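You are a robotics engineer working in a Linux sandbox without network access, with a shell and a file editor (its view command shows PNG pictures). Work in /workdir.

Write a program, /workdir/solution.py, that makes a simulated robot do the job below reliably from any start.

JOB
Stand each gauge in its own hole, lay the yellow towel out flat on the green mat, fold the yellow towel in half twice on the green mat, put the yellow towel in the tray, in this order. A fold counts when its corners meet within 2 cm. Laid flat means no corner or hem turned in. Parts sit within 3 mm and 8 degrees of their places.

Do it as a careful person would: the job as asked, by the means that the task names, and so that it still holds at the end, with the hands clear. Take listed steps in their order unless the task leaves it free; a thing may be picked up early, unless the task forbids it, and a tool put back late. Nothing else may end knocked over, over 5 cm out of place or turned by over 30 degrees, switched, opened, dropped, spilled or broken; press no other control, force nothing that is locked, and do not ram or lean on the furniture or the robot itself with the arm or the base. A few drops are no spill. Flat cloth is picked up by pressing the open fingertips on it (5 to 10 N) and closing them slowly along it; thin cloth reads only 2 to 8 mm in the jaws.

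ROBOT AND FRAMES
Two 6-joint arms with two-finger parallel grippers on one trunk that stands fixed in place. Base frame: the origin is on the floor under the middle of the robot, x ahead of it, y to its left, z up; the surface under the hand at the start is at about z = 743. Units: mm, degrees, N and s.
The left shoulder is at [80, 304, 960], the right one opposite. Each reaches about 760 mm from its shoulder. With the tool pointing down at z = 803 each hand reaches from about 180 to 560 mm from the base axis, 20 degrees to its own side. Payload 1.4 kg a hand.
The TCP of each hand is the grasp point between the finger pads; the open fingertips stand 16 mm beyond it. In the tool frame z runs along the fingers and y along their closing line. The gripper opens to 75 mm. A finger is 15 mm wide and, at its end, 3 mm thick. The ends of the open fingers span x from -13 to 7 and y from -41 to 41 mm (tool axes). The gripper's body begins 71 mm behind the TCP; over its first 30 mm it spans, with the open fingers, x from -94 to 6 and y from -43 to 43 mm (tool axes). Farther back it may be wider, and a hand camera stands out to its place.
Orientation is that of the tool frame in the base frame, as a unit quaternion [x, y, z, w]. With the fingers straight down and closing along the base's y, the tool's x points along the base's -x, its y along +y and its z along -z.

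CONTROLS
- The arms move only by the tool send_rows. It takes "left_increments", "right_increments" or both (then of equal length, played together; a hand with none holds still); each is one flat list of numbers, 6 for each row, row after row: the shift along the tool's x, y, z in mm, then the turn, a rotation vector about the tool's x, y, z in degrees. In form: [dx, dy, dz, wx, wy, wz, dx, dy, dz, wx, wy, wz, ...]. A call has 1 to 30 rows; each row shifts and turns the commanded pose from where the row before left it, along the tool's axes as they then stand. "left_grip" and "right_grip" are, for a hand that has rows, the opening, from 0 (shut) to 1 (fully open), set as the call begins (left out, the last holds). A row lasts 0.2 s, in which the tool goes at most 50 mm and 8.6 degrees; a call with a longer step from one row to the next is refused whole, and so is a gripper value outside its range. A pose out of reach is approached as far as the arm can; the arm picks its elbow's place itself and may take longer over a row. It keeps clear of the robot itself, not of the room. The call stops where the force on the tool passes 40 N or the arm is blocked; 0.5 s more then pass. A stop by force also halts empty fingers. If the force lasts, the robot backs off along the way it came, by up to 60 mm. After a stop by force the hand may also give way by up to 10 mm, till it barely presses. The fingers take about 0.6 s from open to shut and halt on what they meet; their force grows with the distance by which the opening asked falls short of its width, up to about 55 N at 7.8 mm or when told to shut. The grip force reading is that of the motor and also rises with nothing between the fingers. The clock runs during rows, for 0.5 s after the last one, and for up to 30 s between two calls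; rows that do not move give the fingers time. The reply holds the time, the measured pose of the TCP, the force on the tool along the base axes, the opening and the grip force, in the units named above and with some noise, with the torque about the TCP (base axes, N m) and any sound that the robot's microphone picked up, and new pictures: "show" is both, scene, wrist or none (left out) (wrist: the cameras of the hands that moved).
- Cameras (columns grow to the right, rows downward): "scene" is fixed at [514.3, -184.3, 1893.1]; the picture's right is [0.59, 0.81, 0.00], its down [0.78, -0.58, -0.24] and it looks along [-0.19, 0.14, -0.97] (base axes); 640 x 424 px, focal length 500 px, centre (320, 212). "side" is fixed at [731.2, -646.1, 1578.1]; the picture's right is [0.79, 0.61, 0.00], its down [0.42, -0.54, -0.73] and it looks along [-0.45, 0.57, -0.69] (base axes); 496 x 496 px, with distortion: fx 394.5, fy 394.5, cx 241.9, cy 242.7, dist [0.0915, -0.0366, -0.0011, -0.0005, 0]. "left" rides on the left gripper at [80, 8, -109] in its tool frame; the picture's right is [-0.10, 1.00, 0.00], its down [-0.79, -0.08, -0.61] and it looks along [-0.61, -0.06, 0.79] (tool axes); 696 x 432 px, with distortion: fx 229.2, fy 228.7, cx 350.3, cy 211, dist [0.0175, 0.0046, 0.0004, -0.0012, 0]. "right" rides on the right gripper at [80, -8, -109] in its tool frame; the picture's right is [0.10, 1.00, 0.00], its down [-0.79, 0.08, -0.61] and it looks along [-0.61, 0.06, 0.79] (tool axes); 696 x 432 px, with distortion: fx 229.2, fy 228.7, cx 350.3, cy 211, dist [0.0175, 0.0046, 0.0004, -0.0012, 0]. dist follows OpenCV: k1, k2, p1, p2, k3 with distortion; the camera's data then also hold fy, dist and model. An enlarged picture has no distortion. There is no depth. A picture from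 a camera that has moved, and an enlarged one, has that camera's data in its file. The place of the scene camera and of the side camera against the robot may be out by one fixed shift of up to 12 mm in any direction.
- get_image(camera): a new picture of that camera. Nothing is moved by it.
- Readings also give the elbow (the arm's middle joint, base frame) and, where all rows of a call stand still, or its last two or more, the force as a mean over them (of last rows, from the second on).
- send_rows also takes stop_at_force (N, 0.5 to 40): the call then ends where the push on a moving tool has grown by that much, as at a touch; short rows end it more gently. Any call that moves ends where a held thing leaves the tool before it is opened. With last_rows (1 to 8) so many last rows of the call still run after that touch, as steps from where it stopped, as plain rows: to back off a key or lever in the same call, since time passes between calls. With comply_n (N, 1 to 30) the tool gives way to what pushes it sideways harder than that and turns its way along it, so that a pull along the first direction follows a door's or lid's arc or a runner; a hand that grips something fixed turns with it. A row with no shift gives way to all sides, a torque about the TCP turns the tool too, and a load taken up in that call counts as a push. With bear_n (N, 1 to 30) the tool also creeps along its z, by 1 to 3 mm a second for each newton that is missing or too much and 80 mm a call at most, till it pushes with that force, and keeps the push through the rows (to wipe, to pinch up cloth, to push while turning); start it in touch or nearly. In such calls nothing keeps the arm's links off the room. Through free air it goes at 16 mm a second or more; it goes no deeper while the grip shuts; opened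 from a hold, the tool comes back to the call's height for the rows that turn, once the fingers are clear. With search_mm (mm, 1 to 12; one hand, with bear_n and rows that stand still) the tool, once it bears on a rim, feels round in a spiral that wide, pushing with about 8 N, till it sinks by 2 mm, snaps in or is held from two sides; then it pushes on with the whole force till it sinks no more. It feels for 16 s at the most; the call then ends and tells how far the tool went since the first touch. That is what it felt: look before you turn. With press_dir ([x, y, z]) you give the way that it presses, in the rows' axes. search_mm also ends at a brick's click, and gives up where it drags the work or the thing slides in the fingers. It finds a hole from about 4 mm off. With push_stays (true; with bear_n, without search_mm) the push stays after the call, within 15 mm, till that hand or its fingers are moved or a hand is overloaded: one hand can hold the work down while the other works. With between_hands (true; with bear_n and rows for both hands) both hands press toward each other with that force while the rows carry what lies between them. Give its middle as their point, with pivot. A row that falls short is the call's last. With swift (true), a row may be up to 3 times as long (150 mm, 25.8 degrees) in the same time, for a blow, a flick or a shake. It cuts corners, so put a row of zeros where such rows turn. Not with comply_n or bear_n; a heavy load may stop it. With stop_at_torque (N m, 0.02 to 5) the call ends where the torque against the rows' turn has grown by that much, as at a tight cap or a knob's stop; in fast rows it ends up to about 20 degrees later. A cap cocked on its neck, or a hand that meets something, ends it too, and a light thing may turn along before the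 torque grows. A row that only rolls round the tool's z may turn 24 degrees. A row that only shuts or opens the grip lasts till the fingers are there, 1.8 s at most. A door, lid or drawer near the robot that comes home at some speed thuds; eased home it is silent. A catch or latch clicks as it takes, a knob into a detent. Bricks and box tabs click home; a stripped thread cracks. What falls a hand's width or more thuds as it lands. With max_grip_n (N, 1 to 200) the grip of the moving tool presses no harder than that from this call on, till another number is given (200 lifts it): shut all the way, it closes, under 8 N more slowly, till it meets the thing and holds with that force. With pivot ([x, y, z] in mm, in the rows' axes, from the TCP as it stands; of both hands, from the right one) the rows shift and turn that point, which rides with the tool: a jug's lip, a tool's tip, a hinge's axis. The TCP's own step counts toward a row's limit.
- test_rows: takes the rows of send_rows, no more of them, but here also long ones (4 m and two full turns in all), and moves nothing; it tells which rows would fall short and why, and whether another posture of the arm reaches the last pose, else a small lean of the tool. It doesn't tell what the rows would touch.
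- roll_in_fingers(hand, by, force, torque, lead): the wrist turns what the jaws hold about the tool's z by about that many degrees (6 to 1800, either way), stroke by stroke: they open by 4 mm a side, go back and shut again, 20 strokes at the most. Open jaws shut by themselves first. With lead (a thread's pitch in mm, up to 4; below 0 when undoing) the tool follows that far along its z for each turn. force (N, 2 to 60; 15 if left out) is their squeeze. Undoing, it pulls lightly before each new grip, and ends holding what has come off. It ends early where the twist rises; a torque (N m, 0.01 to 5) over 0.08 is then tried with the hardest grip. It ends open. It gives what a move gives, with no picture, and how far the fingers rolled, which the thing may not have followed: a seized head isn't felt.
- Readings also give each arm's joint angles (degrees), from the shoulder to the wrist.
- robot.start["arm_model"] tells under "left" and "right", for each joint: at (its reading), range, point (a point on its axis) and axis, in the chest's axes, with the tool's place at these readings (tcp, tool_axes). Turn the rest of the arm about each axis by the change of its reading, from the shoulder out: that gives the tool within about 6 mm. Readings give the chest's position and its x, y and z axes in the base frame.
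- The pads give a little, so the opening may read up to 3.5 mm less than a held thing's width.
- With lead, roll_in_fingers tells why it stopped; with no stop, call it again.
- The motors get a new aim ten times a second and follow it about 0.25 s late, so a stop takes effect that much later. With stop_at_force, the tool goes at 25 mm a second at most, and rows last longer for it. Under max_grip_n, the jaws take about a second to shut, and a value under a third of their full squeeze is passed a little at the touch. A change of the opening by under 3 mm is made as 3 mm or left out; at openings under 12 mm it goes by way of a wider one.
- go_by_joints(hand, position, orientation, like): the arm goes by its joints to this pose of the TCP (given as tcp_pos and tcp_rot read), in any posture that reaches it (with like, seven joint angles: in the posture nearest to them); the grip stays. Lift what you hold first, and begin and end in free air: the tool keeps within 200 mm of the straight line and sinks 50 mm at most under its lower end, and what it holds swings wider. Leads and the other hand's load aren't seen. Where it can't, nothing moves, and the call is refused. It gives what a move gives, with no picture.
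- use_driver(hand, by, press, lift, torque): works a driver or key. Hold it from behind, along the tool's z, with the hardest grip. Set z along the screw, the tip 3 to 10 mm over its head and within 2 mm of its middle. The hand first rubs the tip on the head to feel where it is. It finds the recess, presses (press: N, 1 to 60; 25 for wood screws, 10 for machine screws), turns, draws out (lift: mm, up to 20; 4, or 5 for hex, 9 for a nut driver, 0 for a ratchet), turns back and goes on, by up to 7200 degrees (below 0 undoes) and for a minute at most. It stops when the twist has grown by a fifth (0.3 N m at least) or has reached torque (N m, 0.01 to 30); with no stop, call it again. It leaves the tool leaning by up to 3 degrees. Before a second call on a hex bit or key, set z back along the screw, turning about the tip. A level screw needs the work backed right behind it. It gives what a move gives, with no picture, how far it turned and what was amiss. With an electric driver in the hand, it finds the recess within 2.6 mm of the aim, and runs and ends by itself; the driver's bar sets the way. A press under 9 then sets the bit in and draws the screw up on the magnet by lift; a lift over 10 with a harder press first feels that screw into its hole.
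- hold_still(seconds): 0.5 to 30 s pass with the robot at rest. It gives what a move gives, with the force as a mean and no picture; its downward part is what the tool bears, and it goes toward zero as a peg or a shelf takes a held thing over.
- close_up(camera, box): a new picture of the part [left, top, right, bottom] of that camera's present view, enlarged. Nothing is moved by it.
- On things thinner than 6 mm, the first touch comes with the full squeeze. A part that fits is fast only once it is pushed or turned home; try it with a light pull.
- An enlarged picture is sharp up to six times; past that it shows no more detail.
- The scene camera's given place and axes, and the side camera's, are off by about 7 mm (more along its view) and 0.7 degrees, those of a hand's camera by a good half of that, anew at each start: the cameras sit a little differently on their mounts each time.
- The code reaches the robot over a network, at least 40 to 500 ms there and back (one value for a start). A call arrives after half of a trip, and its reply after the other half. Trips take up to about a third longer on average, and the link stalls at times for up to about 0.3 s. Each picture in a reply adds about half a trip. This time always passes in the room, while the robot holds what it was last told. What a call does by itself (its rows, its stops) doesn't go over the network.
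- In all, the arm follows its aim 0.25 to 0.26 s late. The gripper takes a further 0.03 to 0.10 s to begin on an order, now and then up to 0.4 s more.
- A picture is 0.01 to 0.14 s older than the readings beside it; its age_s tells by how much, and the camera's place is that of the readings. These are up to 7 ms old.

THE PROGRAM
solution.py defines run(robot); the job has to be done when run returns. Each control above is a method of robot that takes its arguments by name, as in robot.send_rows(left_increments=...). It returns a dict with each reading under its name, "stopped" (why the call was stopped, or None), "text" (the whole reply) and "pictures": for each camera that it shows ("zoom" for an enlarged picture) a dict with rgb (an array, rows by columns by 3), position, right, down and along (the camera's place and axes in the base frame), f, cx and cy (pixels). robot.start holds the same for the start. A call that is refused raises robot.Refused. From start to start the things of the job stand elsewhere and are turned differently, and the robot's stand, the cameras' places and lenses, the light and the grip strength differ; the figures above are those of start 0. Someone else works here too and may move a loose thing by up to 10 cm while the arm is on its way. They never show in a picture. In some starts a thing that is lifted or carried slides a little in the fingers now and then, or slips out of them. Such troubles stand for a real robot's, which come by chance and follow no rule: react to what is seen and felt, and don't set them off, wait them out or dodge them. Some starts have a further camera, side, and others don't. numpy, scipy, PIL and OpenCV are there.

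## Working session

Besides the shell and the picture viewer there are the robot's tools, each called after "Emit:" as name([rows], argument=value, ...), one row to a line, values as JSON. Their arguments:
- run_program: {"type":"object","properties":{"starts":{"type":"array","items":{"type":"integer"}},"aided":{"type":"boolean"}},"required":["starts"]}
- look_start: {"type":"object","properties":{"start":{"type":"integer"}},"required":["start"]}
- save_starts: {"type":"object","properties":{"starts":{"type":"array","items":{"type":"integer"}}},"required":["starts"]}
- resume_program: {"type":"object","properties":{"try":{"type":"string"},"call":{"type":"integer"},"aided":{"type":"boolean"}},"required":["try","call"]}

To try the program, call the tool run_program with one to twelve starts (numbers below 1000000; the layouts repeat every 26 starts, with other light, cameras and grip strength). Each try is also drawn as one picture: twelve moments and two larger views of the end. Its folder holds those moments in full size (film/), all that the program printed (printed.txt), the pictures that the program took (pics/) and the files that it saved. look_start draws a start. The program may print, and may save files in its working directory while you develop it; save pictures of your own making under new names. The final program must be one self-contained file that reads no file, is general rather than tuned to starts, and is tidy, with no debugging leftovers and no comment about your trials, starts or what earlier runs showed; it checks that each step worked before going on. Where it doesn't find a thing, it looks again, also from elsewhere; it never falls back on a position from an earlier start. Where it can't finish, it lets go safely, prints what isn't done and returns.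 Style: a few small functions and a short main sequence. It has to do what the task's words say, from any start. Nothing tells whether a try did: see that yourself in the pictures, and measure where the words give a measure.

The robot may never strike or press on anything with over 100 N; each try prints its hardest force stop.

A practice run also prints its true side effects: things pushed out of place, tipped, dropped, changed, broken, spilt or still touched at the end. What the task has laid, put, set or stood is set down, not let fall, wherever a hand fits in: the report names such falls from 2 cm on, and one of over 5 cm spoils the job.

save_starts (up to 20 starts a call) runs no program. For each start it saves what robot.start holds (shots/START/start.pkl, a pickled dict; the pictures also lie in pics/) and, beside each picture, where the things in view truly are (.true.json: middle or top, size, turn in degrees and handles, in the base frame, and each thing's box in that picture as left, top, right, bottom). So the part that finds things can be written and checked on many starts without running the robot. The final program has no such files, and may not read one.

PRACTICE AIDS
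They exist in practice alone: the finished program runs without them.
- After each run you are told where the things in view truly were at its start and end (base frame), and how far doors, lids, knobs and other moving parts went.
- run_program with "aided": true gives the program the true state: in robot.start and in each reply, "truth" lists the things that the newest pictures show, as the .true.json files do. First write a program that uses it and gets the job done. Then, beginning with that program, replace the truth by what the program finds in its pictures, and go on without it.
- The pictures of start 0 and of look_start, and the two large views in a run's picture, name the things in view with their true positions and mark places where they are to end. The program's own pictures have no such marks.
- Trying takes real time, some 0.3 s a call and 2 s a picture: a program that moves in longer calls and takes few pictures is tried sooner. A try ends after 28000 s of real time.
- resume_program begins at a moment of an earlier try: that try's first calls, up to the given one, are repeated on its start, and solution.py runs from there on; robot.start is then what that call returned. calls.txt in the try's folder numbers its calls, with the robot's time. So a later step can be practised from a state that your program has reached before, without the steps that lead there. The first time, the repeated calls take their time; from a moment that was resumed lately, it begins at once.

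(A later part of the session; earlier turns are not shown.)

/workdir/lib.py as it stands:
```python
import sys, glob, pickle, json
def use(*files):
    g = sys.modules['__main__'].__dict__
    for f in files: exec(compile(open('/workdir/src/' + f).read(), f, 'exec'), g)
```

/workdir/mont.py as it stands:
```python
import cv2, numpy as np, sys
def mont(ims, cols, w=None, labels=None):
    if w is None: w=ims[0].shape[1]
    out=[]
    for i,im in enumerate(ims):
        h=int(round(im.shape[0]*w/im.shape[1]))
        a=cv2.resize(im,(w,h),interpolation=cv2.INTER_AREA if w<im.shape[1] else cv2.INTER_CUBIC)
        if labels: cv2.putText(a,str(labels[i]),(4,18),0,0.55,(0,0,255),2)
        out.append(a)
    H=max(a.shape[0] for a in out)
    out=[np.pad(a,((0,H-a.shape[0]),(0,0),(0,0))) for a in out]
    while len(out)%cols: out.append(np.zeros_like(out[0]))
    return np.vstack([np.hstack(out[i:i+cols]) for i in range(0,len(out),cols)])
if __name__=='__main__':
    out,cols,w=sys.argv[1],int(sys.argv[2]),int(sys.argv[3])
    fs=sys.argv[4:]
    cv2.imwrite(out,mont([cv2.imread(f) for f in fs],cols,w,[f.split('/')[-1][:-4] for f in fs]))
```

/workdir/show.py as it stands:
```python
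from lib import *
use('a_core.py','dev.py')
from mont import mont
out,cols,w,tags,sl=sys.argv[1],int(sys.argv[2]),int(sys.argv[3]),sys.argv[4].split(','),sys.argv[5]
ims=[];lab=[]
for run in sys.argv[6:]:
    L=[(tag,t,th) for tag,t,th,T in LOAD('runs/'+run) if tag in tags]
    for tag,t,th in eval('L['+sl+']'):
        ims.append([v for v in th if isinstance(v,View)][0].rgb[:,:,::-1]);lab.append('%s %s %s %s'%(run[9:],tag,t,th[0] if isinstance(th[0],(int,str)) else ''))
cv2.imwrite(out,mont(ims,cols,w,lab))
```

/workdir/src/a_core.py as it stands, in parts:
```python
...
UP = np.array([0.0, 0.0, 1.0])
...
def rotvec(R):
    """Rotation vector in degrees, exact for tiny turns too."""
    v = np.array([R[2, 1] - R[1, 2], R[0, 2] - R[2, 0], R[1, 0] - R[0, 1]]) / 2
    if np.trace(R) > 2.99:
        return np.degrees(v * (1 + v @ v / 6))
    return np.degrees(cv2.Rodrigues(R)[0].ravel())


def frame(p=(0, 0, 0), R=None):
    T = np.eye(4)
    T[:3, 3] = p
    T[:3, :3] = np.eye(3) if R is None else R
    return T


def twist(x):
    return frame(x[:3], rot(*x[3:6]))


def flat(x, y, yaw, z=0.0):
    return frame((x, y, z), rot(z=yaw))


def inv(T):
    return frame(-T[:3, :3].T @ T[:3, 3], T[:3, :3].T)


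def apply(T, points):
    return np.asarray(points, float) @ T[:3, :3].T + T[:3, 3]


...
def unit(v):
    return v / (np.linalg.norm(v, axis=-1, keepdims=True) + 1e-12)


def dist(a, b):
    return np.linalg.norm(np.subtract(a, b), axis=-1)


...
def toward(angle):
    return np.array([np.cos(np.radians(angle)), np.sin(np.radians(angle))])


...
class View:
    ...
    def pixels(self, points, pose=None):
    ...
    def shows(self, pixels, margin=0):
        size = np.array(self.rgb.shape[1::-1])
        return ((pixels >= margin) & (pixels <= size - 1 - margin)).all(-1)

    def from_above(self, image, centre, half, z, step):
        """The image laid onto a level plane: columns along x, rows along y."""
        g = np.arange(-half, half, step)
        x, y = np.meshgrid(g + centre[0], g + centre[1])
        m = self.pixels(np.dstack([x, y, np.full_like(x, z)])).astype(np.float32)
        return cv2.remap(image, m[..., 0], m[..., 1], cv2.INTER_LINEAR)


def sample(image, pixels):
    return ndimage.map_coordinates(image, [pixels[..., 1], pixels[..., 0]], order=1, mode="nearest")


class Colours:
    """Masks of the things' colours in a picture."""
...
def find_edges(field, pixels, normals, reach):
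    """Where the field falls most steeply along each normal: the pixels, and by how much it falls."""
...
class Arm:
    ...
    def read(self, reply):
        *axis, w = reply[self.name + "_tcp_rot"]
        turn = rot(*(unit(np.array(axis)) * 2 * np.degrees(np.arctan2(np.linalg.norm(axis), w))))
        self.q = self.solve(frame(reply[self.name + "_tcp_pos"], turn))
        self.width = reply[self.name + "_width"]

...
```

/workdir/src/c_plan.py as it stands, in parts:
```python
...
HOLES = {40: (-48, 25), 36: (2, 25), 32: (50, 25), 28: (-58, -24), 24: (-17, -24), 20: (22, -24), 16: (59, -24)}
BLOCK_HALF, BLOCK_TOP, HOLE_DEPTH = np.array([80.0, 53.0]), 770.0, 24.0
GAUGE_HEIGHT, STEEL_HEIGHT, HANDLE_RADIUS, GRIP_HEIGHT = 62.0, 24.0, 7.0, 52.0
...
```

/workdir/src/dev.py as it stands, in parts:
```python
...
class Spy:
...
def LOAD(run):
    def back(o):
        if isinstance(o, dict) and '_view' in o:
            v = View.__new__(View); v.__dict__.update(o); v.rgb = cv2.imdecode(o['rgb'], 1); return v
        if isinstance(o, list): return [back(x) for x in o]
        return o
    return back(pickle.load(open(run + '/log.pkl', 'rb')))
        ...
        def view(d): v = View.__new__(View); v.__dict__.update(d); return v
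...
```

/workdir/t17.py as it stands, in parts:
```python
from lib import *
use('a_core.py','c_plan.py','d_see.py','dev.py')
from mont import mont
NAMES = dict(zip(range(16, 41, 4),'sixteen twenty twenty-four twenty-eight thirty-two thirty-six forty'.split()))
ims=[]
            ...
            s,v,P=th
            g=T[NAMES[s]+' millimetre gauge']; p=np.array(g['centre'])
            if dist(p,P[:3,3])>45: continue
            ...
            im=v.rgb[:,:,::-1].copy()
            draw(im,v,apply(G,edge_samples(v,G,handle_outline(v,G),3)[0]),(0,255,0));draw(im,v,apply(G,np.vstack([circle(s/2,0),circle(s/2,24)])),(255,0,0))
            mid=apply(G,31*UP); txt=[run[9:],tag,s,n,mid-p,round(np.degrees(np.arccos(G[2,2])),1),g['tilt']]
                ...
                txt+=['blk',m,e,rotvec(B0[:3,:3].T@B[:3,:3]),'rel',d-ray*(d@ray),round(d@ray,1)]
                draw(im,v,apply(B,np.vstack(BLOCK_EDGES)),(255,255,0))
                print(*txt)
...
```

View /workdir/v/a.png

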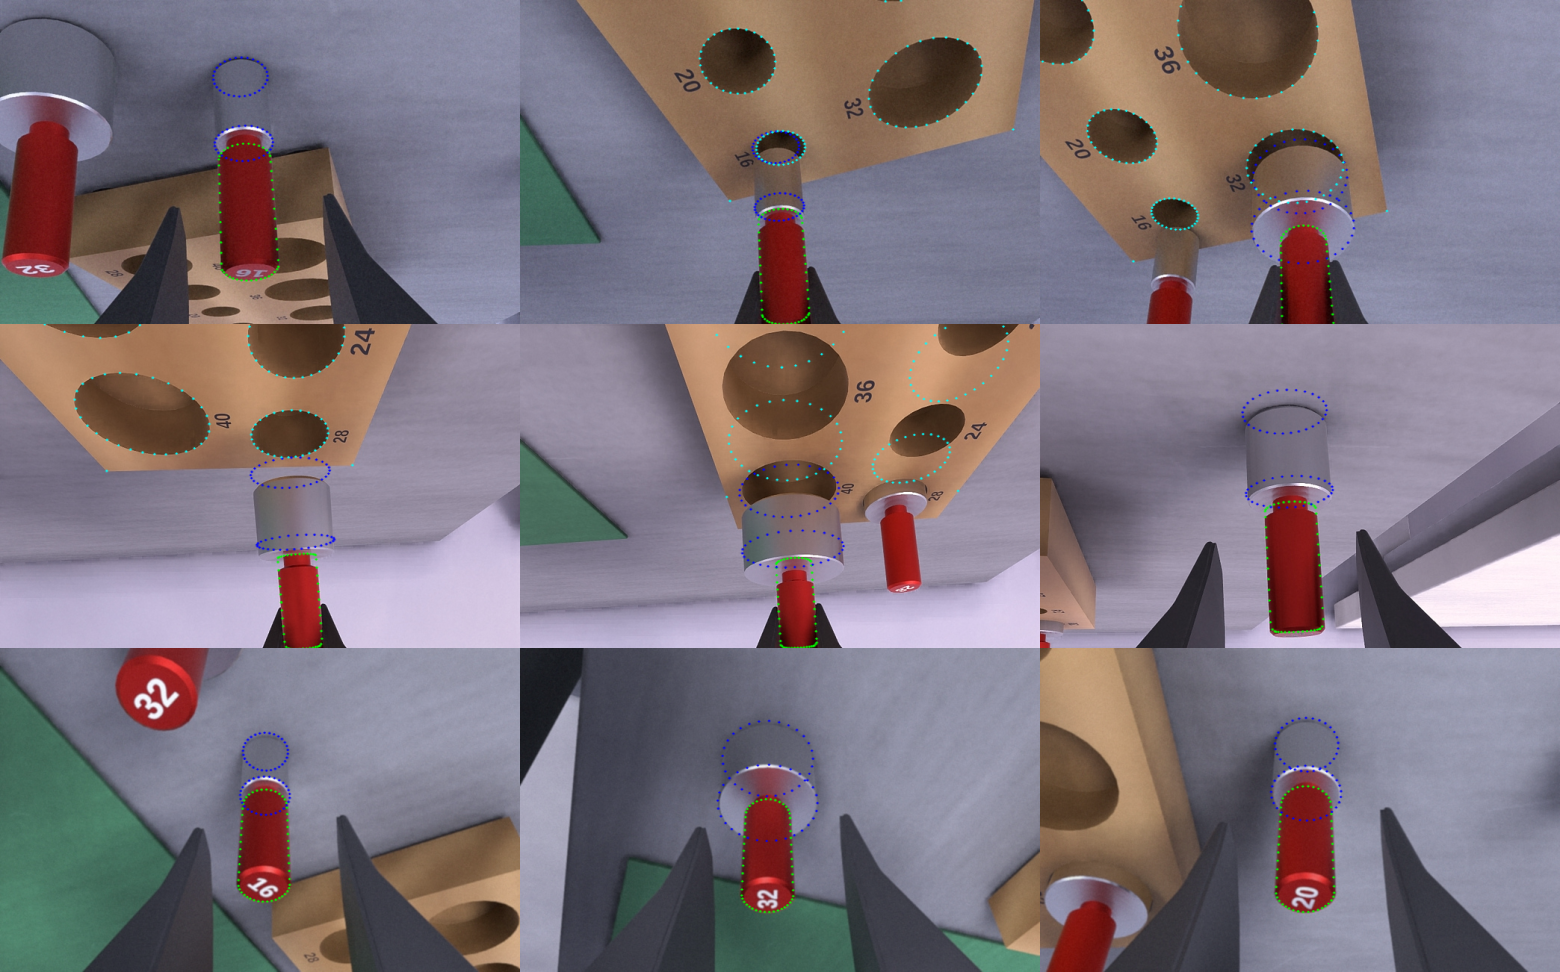

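```bash
cd /workdir && cat > t18.py <<'E'
from lib import *
use('a_core.py','c_plan.py','d_see.py','dev.py')
from mont import mont
NAMES = dict(zip(range(16, 41, 4),'sixteen twenty twenty-four twenty-eight thirty-two thirty-six forty'.split()))
ims=[]
for tag,t,th,T in LOAD('runs/015_start4'):
    if tag=='around' and len(ims)<3:
        s,v,P=th;p=np.array(T[NAMES[s]+' millimetre gauge']['centre'])-31*UP
        d=unit((p-v.eye)*[1,1,0]);n=np.cross(UP,d)
        a,z=np.meshgrid(np.arange(-26,26,0.1),np.arange(72,-10,-0.1))
        m=v.pixels(p+a[...,None]*n+z[...,None]*UP).astype(np.float32)
        im=cv2.remap(v.rgb[:,:,::-1].copy(),m[...,0],m[...,1],cv2.INTER_CUBIC)
        for k in range(0,71,5): cv2.line(im,(0,720-k*10),(25,720-k*10),(0,255,0),1);cv2.putText(im,str(k),(28,725-k*10),0,0.45,(0,255,0))
        print(v.eye-p,v.rgb.shape,v.f);ims.append(im)
cv2.imwrite('v/a.png',np.hstack(ims))
E
python3 t18.py
```

```text
[-132.4   15.9   59.4] (434, 696, 3) 665.0
[-137.2   -8.2   69.9] (434, 696, 3) 687.4
[-130.   -35.1   82.2] (434, 696, 3) 673.7
```

View /workdir/v/a.png

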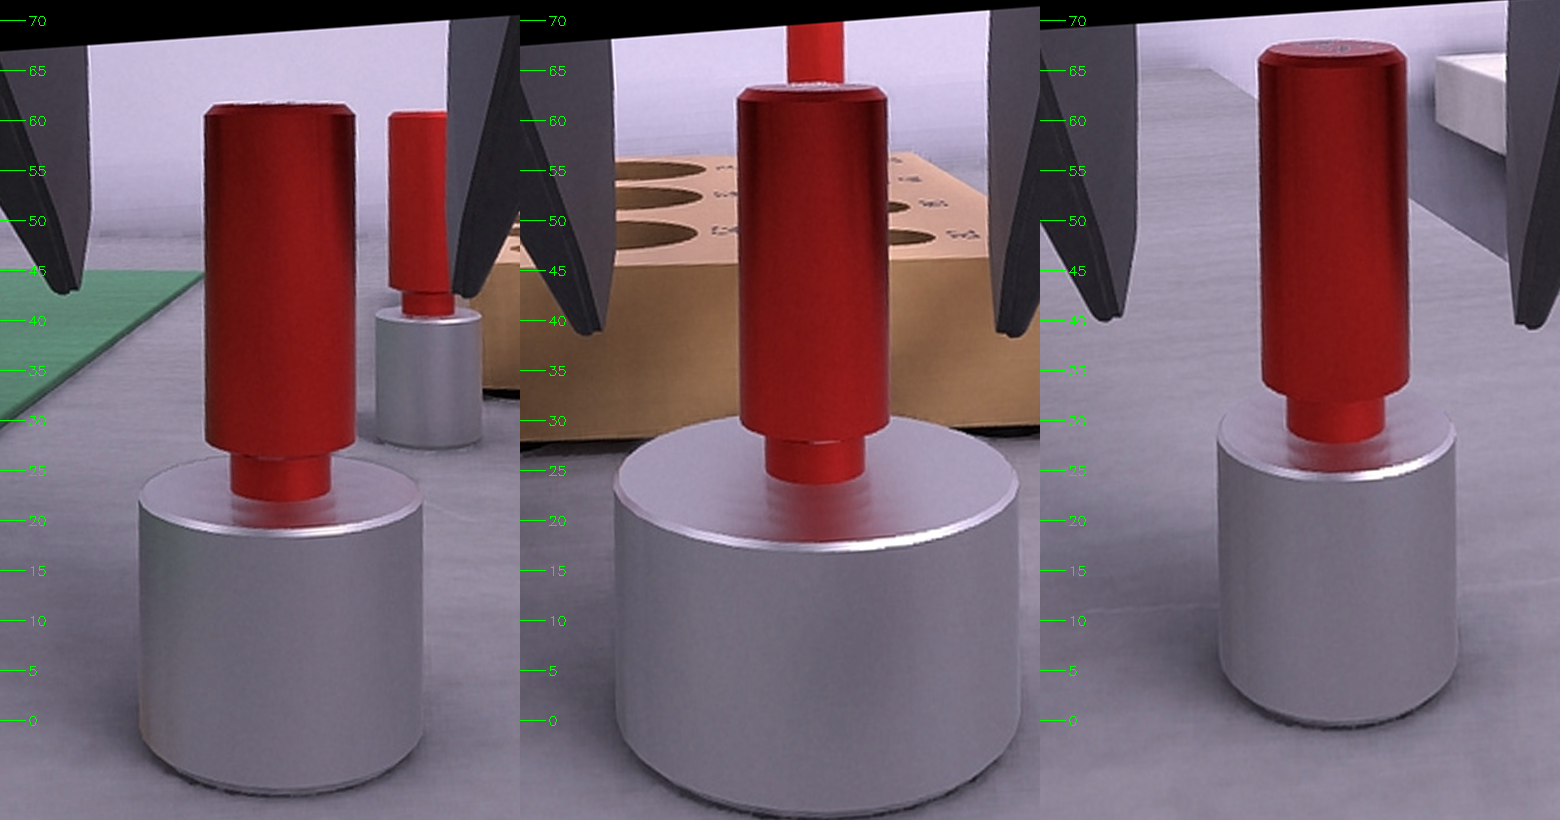

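```bash
cd /workdir && sed -i 's/^GAUGE_HEIGHT, STEEL_HEIGHT, HANDLE_RADIUS, GRIP_HEIGHT = .*/GAUGE_HEIGHT, STEEL_HEIGHT, HANDLE_RADIUS, GRIP_HEIGHT = 62.0, 23.0, 7.5, 52.0/; s/770.0, 24.0$/770.0, 18.0/' src/c_plan.py && cat > src/d_see.py <<'E'


# ---------------------------------------------------------------- seeing the block and the gauges

def circle(radius, z, centre=(0, 0)):
    return np.c_[centre + radius * toward(np.arange(0, 360, 12)).T, np.full(30, z)]


def rectangle(half, z):
    return np.c_[np.multiply(half, [(-1, -1), (-1, 1), (1, 1), (1, -1)]), np.full(4, z)]


def edge_points(loop, step):
    """Points along a closed loop, each with the loop's direction there."""
    edges = [(a, b, 1 + int(dist(a, b) / step)) for a, b in zip(loop, np.roll(loop, -1, axis=0))]
    return np.array([np.r_[a + (b - a) * (k + 0.5) / n, unit(b - a)] for a, b, n in edges for k in range(n)])


BLOCK_EDGES = np.vstack([edge_points(rectangle(BLOCK_HALF, 0), 4)]
                        + [edge_points(circle(size / 2 + 0.55, 0, at), 5) for size, at in HOLES.items()])
HANDLE = np.vstack([circle(HANDLE_RADIUS, 28), circle(HANDLE_RADIUS, 61), circle(HANDLE_RADIUS - 1, GAUGE_HEIGHT)])
NECK = np.vstack([circle(5, STEEL_HEIGHT), circle(5, 30)])


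def handle_edges(view, T):
    """The outline of a gauge's red handle and neck, as seen in this view."""
    hulls = []
    for part in (HANDLE, NECK):
        pixels = view.pixels(apply(T, part)).astype(np.float32)
        hull = cv2.convexHull(pixels, returnPoints=False).ravel()
        hulls.append((edge_points(part[hull], 1.5), pixels[hull]))
    return np.array([edge for (edges, _), (_, other) in zip(hulls, hulls[::-1])
                     for edge, pixel in zip(edges, view.pixels(apply(T, edges[:, :3])))
                     if cv2.pointPolygonTest(other, tuple(pixel), False) < 0])


def fit_edges(view, field, T, edges_of, freedom, reaches):
    """Moves a model till its edges lie where the field falls. Gives its pose and the share of edges that agree."""
    x, scale = np.zeros(6), view.f / dist(view.eye, T[:3, 3])
    for reach in reaches:
        edges, now = edges_of(T @ twist(x)), T @ twist(x)
        pixels = view.pixels(apply(now, edges[:, :3]))
        normals = unit(view.pixels(apply(now, edges[:, :3] + 0.1 * edges[:, 3:])) - pixels)[:, ::-1] * [1, -1]
        found, fall = find_edges(field, pixels, normals, max(reach * scale, 1.5))
        good = view.shows(found, 3) & (fall > 0.07)

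        def errors(x):
            off = ((view.pixels(apply(T @ twist(x), edges[good, :3])) - found[good]) * normals[good]).sum(1)
            return np.r_[off / max(0.15 * reach * scale, 0.3), x / freedom]

        x = least_squares(errors, x, loss="cauchy", max_nfev=12).x
    return T @ twist(x), np.sum(np.abs(errors(x)[:-6]) < 2) / len(edges)


def fit_block(view, T):
    r, g, b = cv2.GaussianBlur(view.rgb.astype(np.float32), (0, 0), 0.8).transpose(2, 0, 1)
    field = np.clip(np.minimum(r - b, 3 * (g - b)), 0, None)
    field /= np.percentile(sample(field, view.pixels(apply(T, BLOCK_EDGES[:, :3] * 0.9))), 85) + 1
    return fit_edges(view, field, T, lambda _: BLOCK_EDGES, np.array([5, 5, 2, 0.3, 0.3, 3]), (5, 3, 1.5, 1))


def fit_gauge(view, T, freedom):
    r, g, _ = cv2.GaussianBlur(view.rgb.astype(np.float32), (0, 0), 0.8).transpose(2, 0, 1)
    field = np.clip(r - 1.5 * g, 0, None)
    field = np.minimum(field / (np.median(field[field >= 0.2 * field.max()]) + 1), 1)
    return fit_edges(view, field, T, lambda T: handle_edges(view, T), np.array(freedom), (5, 3, 1.5, 0.7))
E
sed -i 's/edge_samples(v,G,handle_outline(v,G),3)\[0\]/handle_edges(v,G)[::2,:3]/; s/np.vstack(BLOCK_EDGES)/BLOCK_EDGES[:,:3]/; s/circle(s\/2,24)/circle(s\/2,23)/; s/s,n,mid/s,round(n,2),mid/; s/'"'blk'"',m,/round(m,2),/' t17.py; python3 t17.py 015_start0 015_start4 015_start10
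```

```text
0 hover 16 0.71 [ 9.  -0.1 -2.4] 2.6 1 0.39 [ 1.7 -0.4  1.1] [ 0.3 -0.3  0.1] rel [ 0.4 -0.1  0.6] 8.1
0 hover 32 0.66 [ 9.   2.2 -3.7] 1.1 0 0.42 [1.7 1.1 1.9] [ 0.2 -0.2  0.1] rel [0.1 0.1 0.1] 9.3
0 hover 20 0.65 [ 8.5 -0.5 -2.4] 1.3 0 0.48 [2.1 0.  1.5] [ 0.4 -0.3 -0. ] rel [ 0.6 -0.7  0.7] 7.4
0 hover 36 0.61 [ 9.2  0.6 -4.9] 1.8 1 0.57 [1.3 0.5 0.7] [ 0.5 -0.   0. ] rel [ 0.2 -0.8  0.1] 9.7
0 hover 24 0.5 [-1.7 -5.5 -8.9] 4.9 1 0.47 [0.5 2.2 2.1] [ 0.4 -0.3  0.1] rel [-0.8 -0.2  0.2] 13.6
0 hover 28 0.54 [ 8.5 -1.3 -6. ] 1.5 0 0.31 [ 1.8 -0.6  1.1] [ 0.4 -0.4 -0.1] rel [-0.  -0.5  0. ] 9.8
0 hover 40 0.7 [ 5.8 -1.5 -4.3] 1.1 1 0.33 [ 1.3 -1.8  0.1] [ 0.1 -0.  -0.2] rel [0.4 0.  0.3] 6.2
4 hover 28 0.74 [14.4  4.7  3. ] 5.0 6 0.4 [8.  5.4 3.5] [-0.7  0.5  0.3] rel [ 0.2 -1.   0.7] 6.4
4 hover 40 0.43 [23.1 -1.5 -0.6] 11.8 2 0.12 [-12.1  -0.9   6.2] [-2.2  0.9 -0.8] rel [1.3 0.1 4.1] 35.7
4 hover 24 0.62 [10.8  4.8  0.3] 3.3 1 0.4 [5.3 4.1 1.7] [-0.6  0.4 -0.1] rel [0.2 0.4 0.5] 5.7
4 hover 36 0.56 [16.5 -1.2 -3.5] 14.6 1 0.51 [ 5.  -0.9  2.2] [-0.3  0.4 -0.4] rel [ 0.  -0.2  0.1] 12.9
4 hover 20 0.58 [ 9.5  2.8 -0.9] 2.1 1 0.53 [1.7 2.4 2. ] [-0.7  0.3 -0.3] rel [ 0.2 -0.1  0.4] 8.3
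4 hover 16 0.39 [ 9.4  0.4 -0.6] 3.3 1 0.28 [2.5 0.2 4.3] [-0.3  0.4 -0.3] rel [-0.4 -0.4 -0.8] 8.4
10 hover 16 0.59 [  7.9  -1.6 -11. ] 1.3 0 0.41 [-0.5  0.7 -0.8] [0.3 0.5 0. ] rel [0.1 0.2 0. ] 13.4
10 hover 32 0.54 [ 6.8 -1.2 -8.9] 2.2 0 0.39 [-0.5  0.5 -1. ] [0.1 0.5 0. ] rel [ 0.3 -0.4  0.3] 11.0
10 hover 20 0.53 [ 10.5  -3.6 -14.7] 1.6 0 0.41 [-0.3 -0.1 -1.2] [ 0.2  0.6 -0.1] rel [-0.2  0.2 -0.2] 17.7
10 hover 36 0.36 [ 10.4  -1.6 -18.8] 6.9 0 0.4 [-0.7  0.9 -0.7] [0.3 0.4 0. ] rel [-0.1  0.1 -0.1] 21.4
10 hover 24 0.58 [ 2.9 -0.2 -6.6] 4.1 0 0.36 [-1.3  1.2 -0.1] [ 0.4  0.6 -0.2] rel [0.5 0.1 0.2] 7.8
10 hover 40 0.55 [  7.5  -2.7 -10. ] 2.6 0 0.34 [ 0.  -1.  -0.9] [ 0.2  0.5 -0.1] rel [-0.  0. -0.] 11.9
10 hover 28 0.5 [ 3.  -3.8 -9.2] 4.3 0 0.2 [-2.4 -1.2  0.9] [-0.8 -2.5 -1.1] rel [-0.4 -0.2 -0.2] 11.8
```

View /workdir/v/a.png

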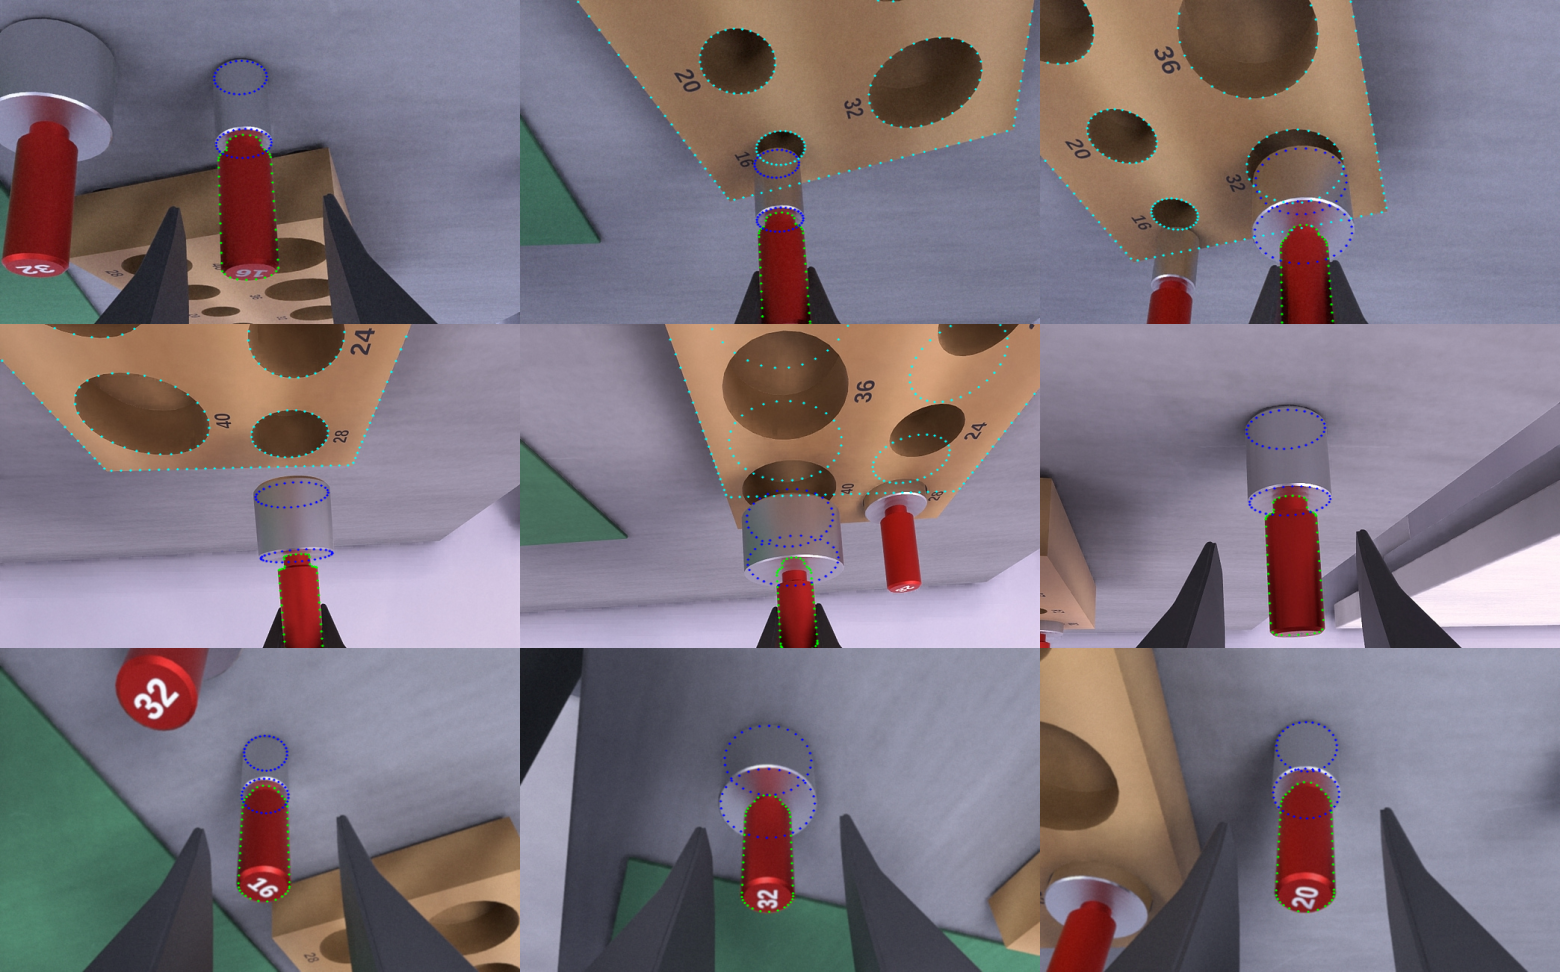

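```bash
cd /workdir && cat > t19.py <<'E'
from lib import *
use('a_core.py','c_plan.py','d_see.py','dev.py')
NAMES = dict(zip(range(16, 41, 4),'sixteen twenty twenty-four twenty-eight thirty-two thirty-six forty'.split()))
D=[]
for run in sys.argv[1:]:
    for tag,t,th,T in LOAD('runs/'+run):
        if tag=='hover':
            s,v,P=th
            g=T[NAMES[s]+' millimetre gauge']; p=np.array(g['centre'])
            if dist(p,P[:3,3])>45 or g['tilt']>1: continue
            b=T['oak block'];B0=flat(*b['centre'][:2],b['yaw'],770);B,m=fit_block(v,B0)
            v.pose=B0@inv(B)@v.pose
            D.append((v,p))
def f1(v,blur,k,lo,hi):
    r,g,b=cv2.GaussianBlur(v.rgb.astype(np.float32),(0,0),blur).transpose(2,0,1)
    return np.clip(((r-k*g)/(r+g+b+30)-lo)/(hi-lo),0,1)
for args in [(0.6,1.5,0,0.3),(0.6,1.5,0,0.15),(0.6,1.5,0,0.08),(0.6,1.35,0,0.15),(0.6,1.35,0,0.25),(0.6,1.2,0,0.2)]:
    out=[]
    for v,p in D:
        G,n=fit_edges(v,f1(v,*args),frame(p-31*UP),lambda T:handle_edges(v,T),np.array((8,8,8,.5,.5,0.01)),(3,1.5,0.7))
        d=apply(G,31*UP)-p;ray=unit(p-v.eye);out.append((d@ray,np.linalg.norm(d-ray*(d@ray)),n))
    o=np.array(out);print(args,o[:,0].round(),np.median(o[:,1]).round(2),o[:,2].mean().round(2))
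E
python3 t19.py 015_start0 015_start4 015_start10
```

```text
(0.6, 1.5, 0, 0.3) [ 9. 10.  9. 11.  8. 11.  6.  6.  7.  8.  7. 14. 12. 12. 13.  7. 11. 11.] 0.54 0.6
(0.6, 1.5, 0, 0.15) [ 6.  7.  5.  7.  6.  9.  3.  3.  4.  5.  4. 13. 10.  9. 14.  6. 10. 13.] 0.62 0.58
(0.6, 1.5, 0, 0.08) [ 4.  6.  3.  5.  5.  7.  2.  2.  2.  3.  5. 10.  8.  7. 10.  3.  8. 11.] 0.61 0.52
(0.6, 1.35, 0, 0.15) [ 4.  6.  3.  6.  5.  7.  2.  2.  2.  3.  6. 10.  8.  6.  9.  3.  8. 10.] 0.6 0.54
(0.6, 1.35, 0, 0.25) [ 6.  8.  6.  8.  7. 10.  5.  4.  4.  6.  5. 12. 10. 10. 11.  4. 10. 10.] 0.55 0.6
(0.6, 1.2, 0, 0.2) [4. 6. 3. 6. 6. 7. 1. 2. 2. 3. 5. 9. 7. 7. 9. 2. 7. 9.] 0.6 0.56
```

```bash
cd /workdir && python3 - <<'E'
s=open('src/d_see.py').read()
s=s[:s.index('def fit_edges')]+'''def fit_edges(view, field, T, edges_of, freedom, reaches):
    """Moves a model till its edges lie where the field falls. Gives its pose and the share of edges that agree.

    The freedom is how far it may shift and turn, and how far inside the true edges the field may fall."""
    x, scale = np.zeros(7), view.f / dist(view.eye, T[:3, 3])
    for reach in reaches:
        edges, now = edges_of(T @ twist(x)), T @ twist(x)
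        pixels = view.pixels(apply(now, edges[:, :3]))
        normals = unit(view.pixels(apply(now, edges[:, :3] + 0.1 * edges[:, 3:])) - pixels)[:, ::-1] * [1, -1]
        found, fall = find_edges(field, pixels, normals, max(reach * scale, 1.5))
        good = view.shows(found, 3) & (fall > 0.07)

        def errors(x):
            off = ((view.pixels(apply(T @ twist(x), edges[good, :3])) - found[good]) * normals[good]).sum(1)
            off = (off - x[6] * scale) / max(0.15 * reach * scale, 0.3)
            return np.r_[np.sign(off) * np.sqrt(np.log1p(off ** 2) / 2), x / freedom]

        x = least_squares(errors, x, max_nfev=12, x_scale=freedom).x
    return T @ twist(x), np.sum(np.abs(errors(x)[:-7]) < 0.9) / len(edges)


def oak_field(view, around):
    """About 1 on the block's top, less in its holes and beside it."""
    r, g, b = cv2.GaussianBlur(view.rgb.astype(np.float32), (0, 0), 0.8).transpose(2, 0, 1)
    field = np.clip(np.minimum(r - b, 3 * (g - b)), 0, None) * (g - b < 0.25 * (r + g + b))
    near = view.from_above(field * Colours(view.rgb).oak, around, 130, BLOCK_TOP, 3)
    return field / (np.percentile(near[near > 5], 75) if (near > 5).any() else 255)


def fit_block(view, T, reaches=(5, 3, 1.5, 1)):
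    return fit_edges(view, oak_field(view, T[:2, 3]), T, lambda _: BLOCK_EDGES, (5, 5, 3, 0.3, 0.3, 3, 0.05), reaches)


def search_block(view, around, reach, yaws):
    """Tries the pattern of the block's top at every place within reach, then fits the best."""
    field = np.where(view.rgb.any(-1), np.clip(oak_field(view, around) * 2.5 - 1.6, -0.6, 0.6), 0)
    top = view.from_above(field.astype(np.float32), around, reach + 110, BLOCK_TOP, 2)
    grid = np.dstack(np.meshgrid(*[np.arange(-110, 110, 2)] * 2))
    pattern = np.select([(np.abs(grid) < BLOCK_HALF + more).all(-1) for more in (0, 12)], [1, -1]).astype(np.float32)
    for size, at in HOLES.items():
        pattern[dist(grid, at) < size / 2] = -2
    options = []
    for yaw in yaws:
        turned = cv2.warpAffine(pattern, cv2.getRotationMatrix2D((55, 55), -float(yaw), 1), (110, 110))
        _, score, _, at = cv2.minMaxLoc(cv2.matchTemplate(top, turned, cv2.TM_CCORR))
        options.append((score, *(around[:2] + np.multiply(at, 2) - reach), yaw))
    return fit_block(view, flat(*max(options)[1:], BLOCK_TOP), (8, 5, 3, 1.5, 1))


def red_field(view):
    r, g, b = cv2.GaussianBlur(view.rgb.astype(np.float32), (0, 0), 0.6).transpose(2, 0, 1)
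    return np.clip((r - 1.35 * g) / (r + g + b + 30) / 0.2, 0, 1)


def fit_gauge(view, guesses, freedom):
    """Fits the red handle, from the guess that suits the picture best."""
    field = red_field(view)
    inside = np.vstack([circle(5, z)[::5] for z in (31, 40, 50, 59)])
    around = np.vstack([circle(5, 67)[::5], circle(14, 34)[::3], circle(14, 56)[::3], circle(3, 17)[::5]])
    T = max(guesses, key=lambda T: 2 * sample(field, view.pixels(apply(T, inside))).mean()
            - sample(field, view.pixels(apply(T, around))).mean())
    grip = frame(GRIP_HEIGHT * UP)
    T, share = fit_edges(view, field, T @ grip, lambda T: handle_edges(view, T @ inv(grip)) - np.r_[grip[:3, 3], 0, 0, 0],
                         np.r_[freedom, 0.01, 0.4], (4, 2, 1, 0.7))
    return T @ inv(grip), share
'''
open('src/d_see.py','w').write(s)
E
cat > t19.py <<'E'
from lib import *
use('a_core.py','c_plan.py','d_see.py','dev.py')
import time
NAMES = dict(zip(range(16, 41, 4),'sixteen twenty twenty-four twenty-eight thirty-two thirty-six forty'.split()))
for run in sys.argv[1:]:
    for tag,t,th,T in LOAD('runs/'+run):
        v=[x for x in th if isinstance(x,View)][0]
        b=T['oak block'];B0=flat(*b['centre'][:2],b['yaw'],770)
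        if tag in('scene','survey','block','carried','hover','end'):
            t0=time.time()
            B,m=search_block(v,B0[:2,3]+[40,-30],120,range(0,360,3))
            if tag!='hover' or m<0.3: print(tag[:3],round(m,2),(B-B0)[:3,3].round(),round(rotvec(B0[:3,:3].T@B[:3,:3])[2]),end='; ')
    print(time.time()-t0)
E
python3 t19.py 015_start0 015_start4 015_start10
```

```text
sce 0.82 [ 0. -0.  2.] 0; sur 0.77 [-0.  2. -4.] 0; sur 0.9 [ 2. -1. -2.] 0; blo 0.94 [ 1. -1. -0.] 0; car 0.55 [ 2. -2. -0.] 0; hov 0.12 [73. 26.  1.] -180; car 0.65 [ 1.  2. -0.] 0; hov 0.04 [23. 30.  1.] -78; car 0.68 [ 1.  2. -0.] 0; car 0.68 [ 2. -1. -0.] 0; car 0.67 [-1.  3. -1.] 0; car 0.25 [-8. -3.  3.] 180; hov 0.05 [-39. -18.   1.] 165; car 0.11 [-73.  -1.  -5.] -99; hov 0.06 [-77.   2.   1.] -101; end 0.45 [1. 1. 2.] 0; 0.11850786209106445
sce 0.79 [ 2. -0. -2.] 0; sur 0.89 [ 4. -1. -6.] 0; sur 0.94 [ 6. -2. -1.] 0; blo 1.0 [ 3. -2.  2.] 0; car 0.16 [56.  4.  4.] 0; hov 0.05 [89.  3. -0.] 76; car 0.1 [58.  2.  6.] 65; hov 0.16 [63. -2.  9.] -1; car 0.57 [6. 2. 2.] 0; car 0.58 [ 8. -0.  6.] 0; car 0.66 [3. 3. 1.] 0; car 0.58 [ 3. -1.  0.] 0; hov 0.04 [-32.   5.   3.] -171; car 0.49 [3. 1. 1.] 0; hov 0.18 [-44.   0.   4.] 0; end 0.54 [ 3. -1.  3.] 0; 0.12359905242919922
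sce 0.98 [ 3.  1. -1.] 0; sur 0.85 [-3. -1. -3.] 0; sur 0.53 [-1. -0. -2.] 0; blo 0.68 [-1.  0. -2.] 0; car 0.63 [ 0.  2. -0.] 0; car 0.57 [-0.  2. -1.] 0; hov 0.03 [43. 15. -4.] -80; car 0.6 [ 0.  0. -1.] 0; car 0.63 [-3. -2. -0.] 0; car 0.51 [-2.  0. -0.] 0; car 0.27 [-9. -1. -1.] 180; hov 0.19 [-39.  -1.  -1.] 0; car 0.35 [-2. -1.  1.] -1; hov 0.24 [-2. -2. -0.] 0; end 0.53 [4. 1. 2.] 0; 0.12154507637023926
```

```bash
cd /workdir && python3 - <<'E'
s=open('src/d_see.py').read()
a=s.index('    field = np.where(view.rgb.any(-1)'); b=s.index('    options = []')
s=s[:a]+'''    field = np.clip(oak_field(view, around), 0.45, 1.1) - 0.7
    top = view.from_above(field.astype(np.float32), around, reach + 110, BLOCK_TOP, 2)
    grid = np.dstack(np.meshgrid(*[np.arange(-110, 110, 2)] * 2))
    pattern = (np.abs(grid) < BLOCK_HALF).all(-1).astype(np.float32)
    for size, at in HOLES.items():
        pattern[dist(grid, at) < size / 2] = -0.5
    pattern -= cv2.GaussianBlur(pattern, (0, 0), 3.5)
'''+s[b:]
open('src/d_see.py','w').write(s)
E
python3 t19.py 015_start0 015_start4 015_start10
```

```text
sce 0.82 [ 0. -0.  2.] 0; sur 0.77 [-0.  2. -4.] 0; sur 0.9 [ 2. -1. -2.] 0; blo 0.94 [ 1. -1. -0.] 0; car 0.55 [ 2. -2. -0.] 0; car 0.65 [ 1.  2. -0.] 0; car 0.68 [ 1.  2. -0.] 0; car 0.68 [ 2. -1. -0.] 0; car 0.67 [-1.  3. -1.] 0; car 0.49 [ 1.  1. -1.] 0; car 0.38 [ 2. -2. -1.] -1; end 0.45 [1. 1. 2.] 0; 0.11100459098815918
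sce 0.79 [ 2. -0. -2.] 0; sur 0.89 [ 4. -1. -6.] 0; sur 0.94 [ 6. -2. -1.] 0; blo 1.0 [ 3. -2.  2.] 0; car 0.46 [7. 5. 4.] 0; car 0.14 [60. 51.  6.] 180; car 0.57 [6. 2. 2.] 0; car 0.58 [ 8. -0.  6.] 0; car 0.66 [3. 3. 1.] 0; car 0.58 [ 3. -1.  0.] 0; hov 0.29 [24. -1. 13.] 0; car 0.49 [3. 1. 1.] 0; hov 0.18 [-44.   0.   4.] 0; end 0.54 [ 3. -1.  3.] 0; 0.12548446655273438
sce 0.98 [ 3.  1. -1.] 0; sur 0.85 [-3. -1. -3.] 0; sur 0.53 [-1. -0. -2.] 0; blo 0.68 [-1.  0. -2.] 0; car 0.63 [ 0.  2. -0.] 0; car 0.57 [-0.  2. -1.] 0; car 0.6 [ 0.  0. -1.] 0; car 0.63 [-3. -2. -0.] 0; car 0.51 [-2.  0. -0.] 0; car 0.43 [-0. -1. -2.] 0; car 0.35 [-2. -1.  1.] -1; hov 0.24 [-2. -2. -0.] 0; end 0.53 [4. 1. 2.] 0; 0.11526322364807129
```

```bash
cd /workdir && sed -n '146,175p' runs/015_start4/calls.txt | cut -c1-130; python3 show.py v/a.png 3 520 over,around 10:13 015_start4
```

```text
146 199.4 s send_rows
147 199.6 s get_image
148 202.7 s send_rows
149 204.0 s send_rows
150 204.1 s close_up
151 212.2 s send_rows
152 212.3 s get_image
153 213.3 s send_rows
154 214.9 s send_rows
155 218.6 s send_rows
156 218.6 s close_up
157 220.4 s send_rows
158 221.4 s send_rows
159 222.3 s send_rows
160 223.3 s send_rows
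161 223.4 s close_up
162 224.4 s send_rows
163 224.4 s close_up
164 225.7 s send_rows
165 228.4 s send_rows
166 228.5 s get_image
167 230.1 s send_rows
168 231.0 s send_rows
169 232.0 s send_rows
170 233.0 s send_rows
171 233.0 s close_up
172 239.6 s send_rows
173 239.7 s get_image
174 240.7 s send_rows
175 242.2 s send_rows
```

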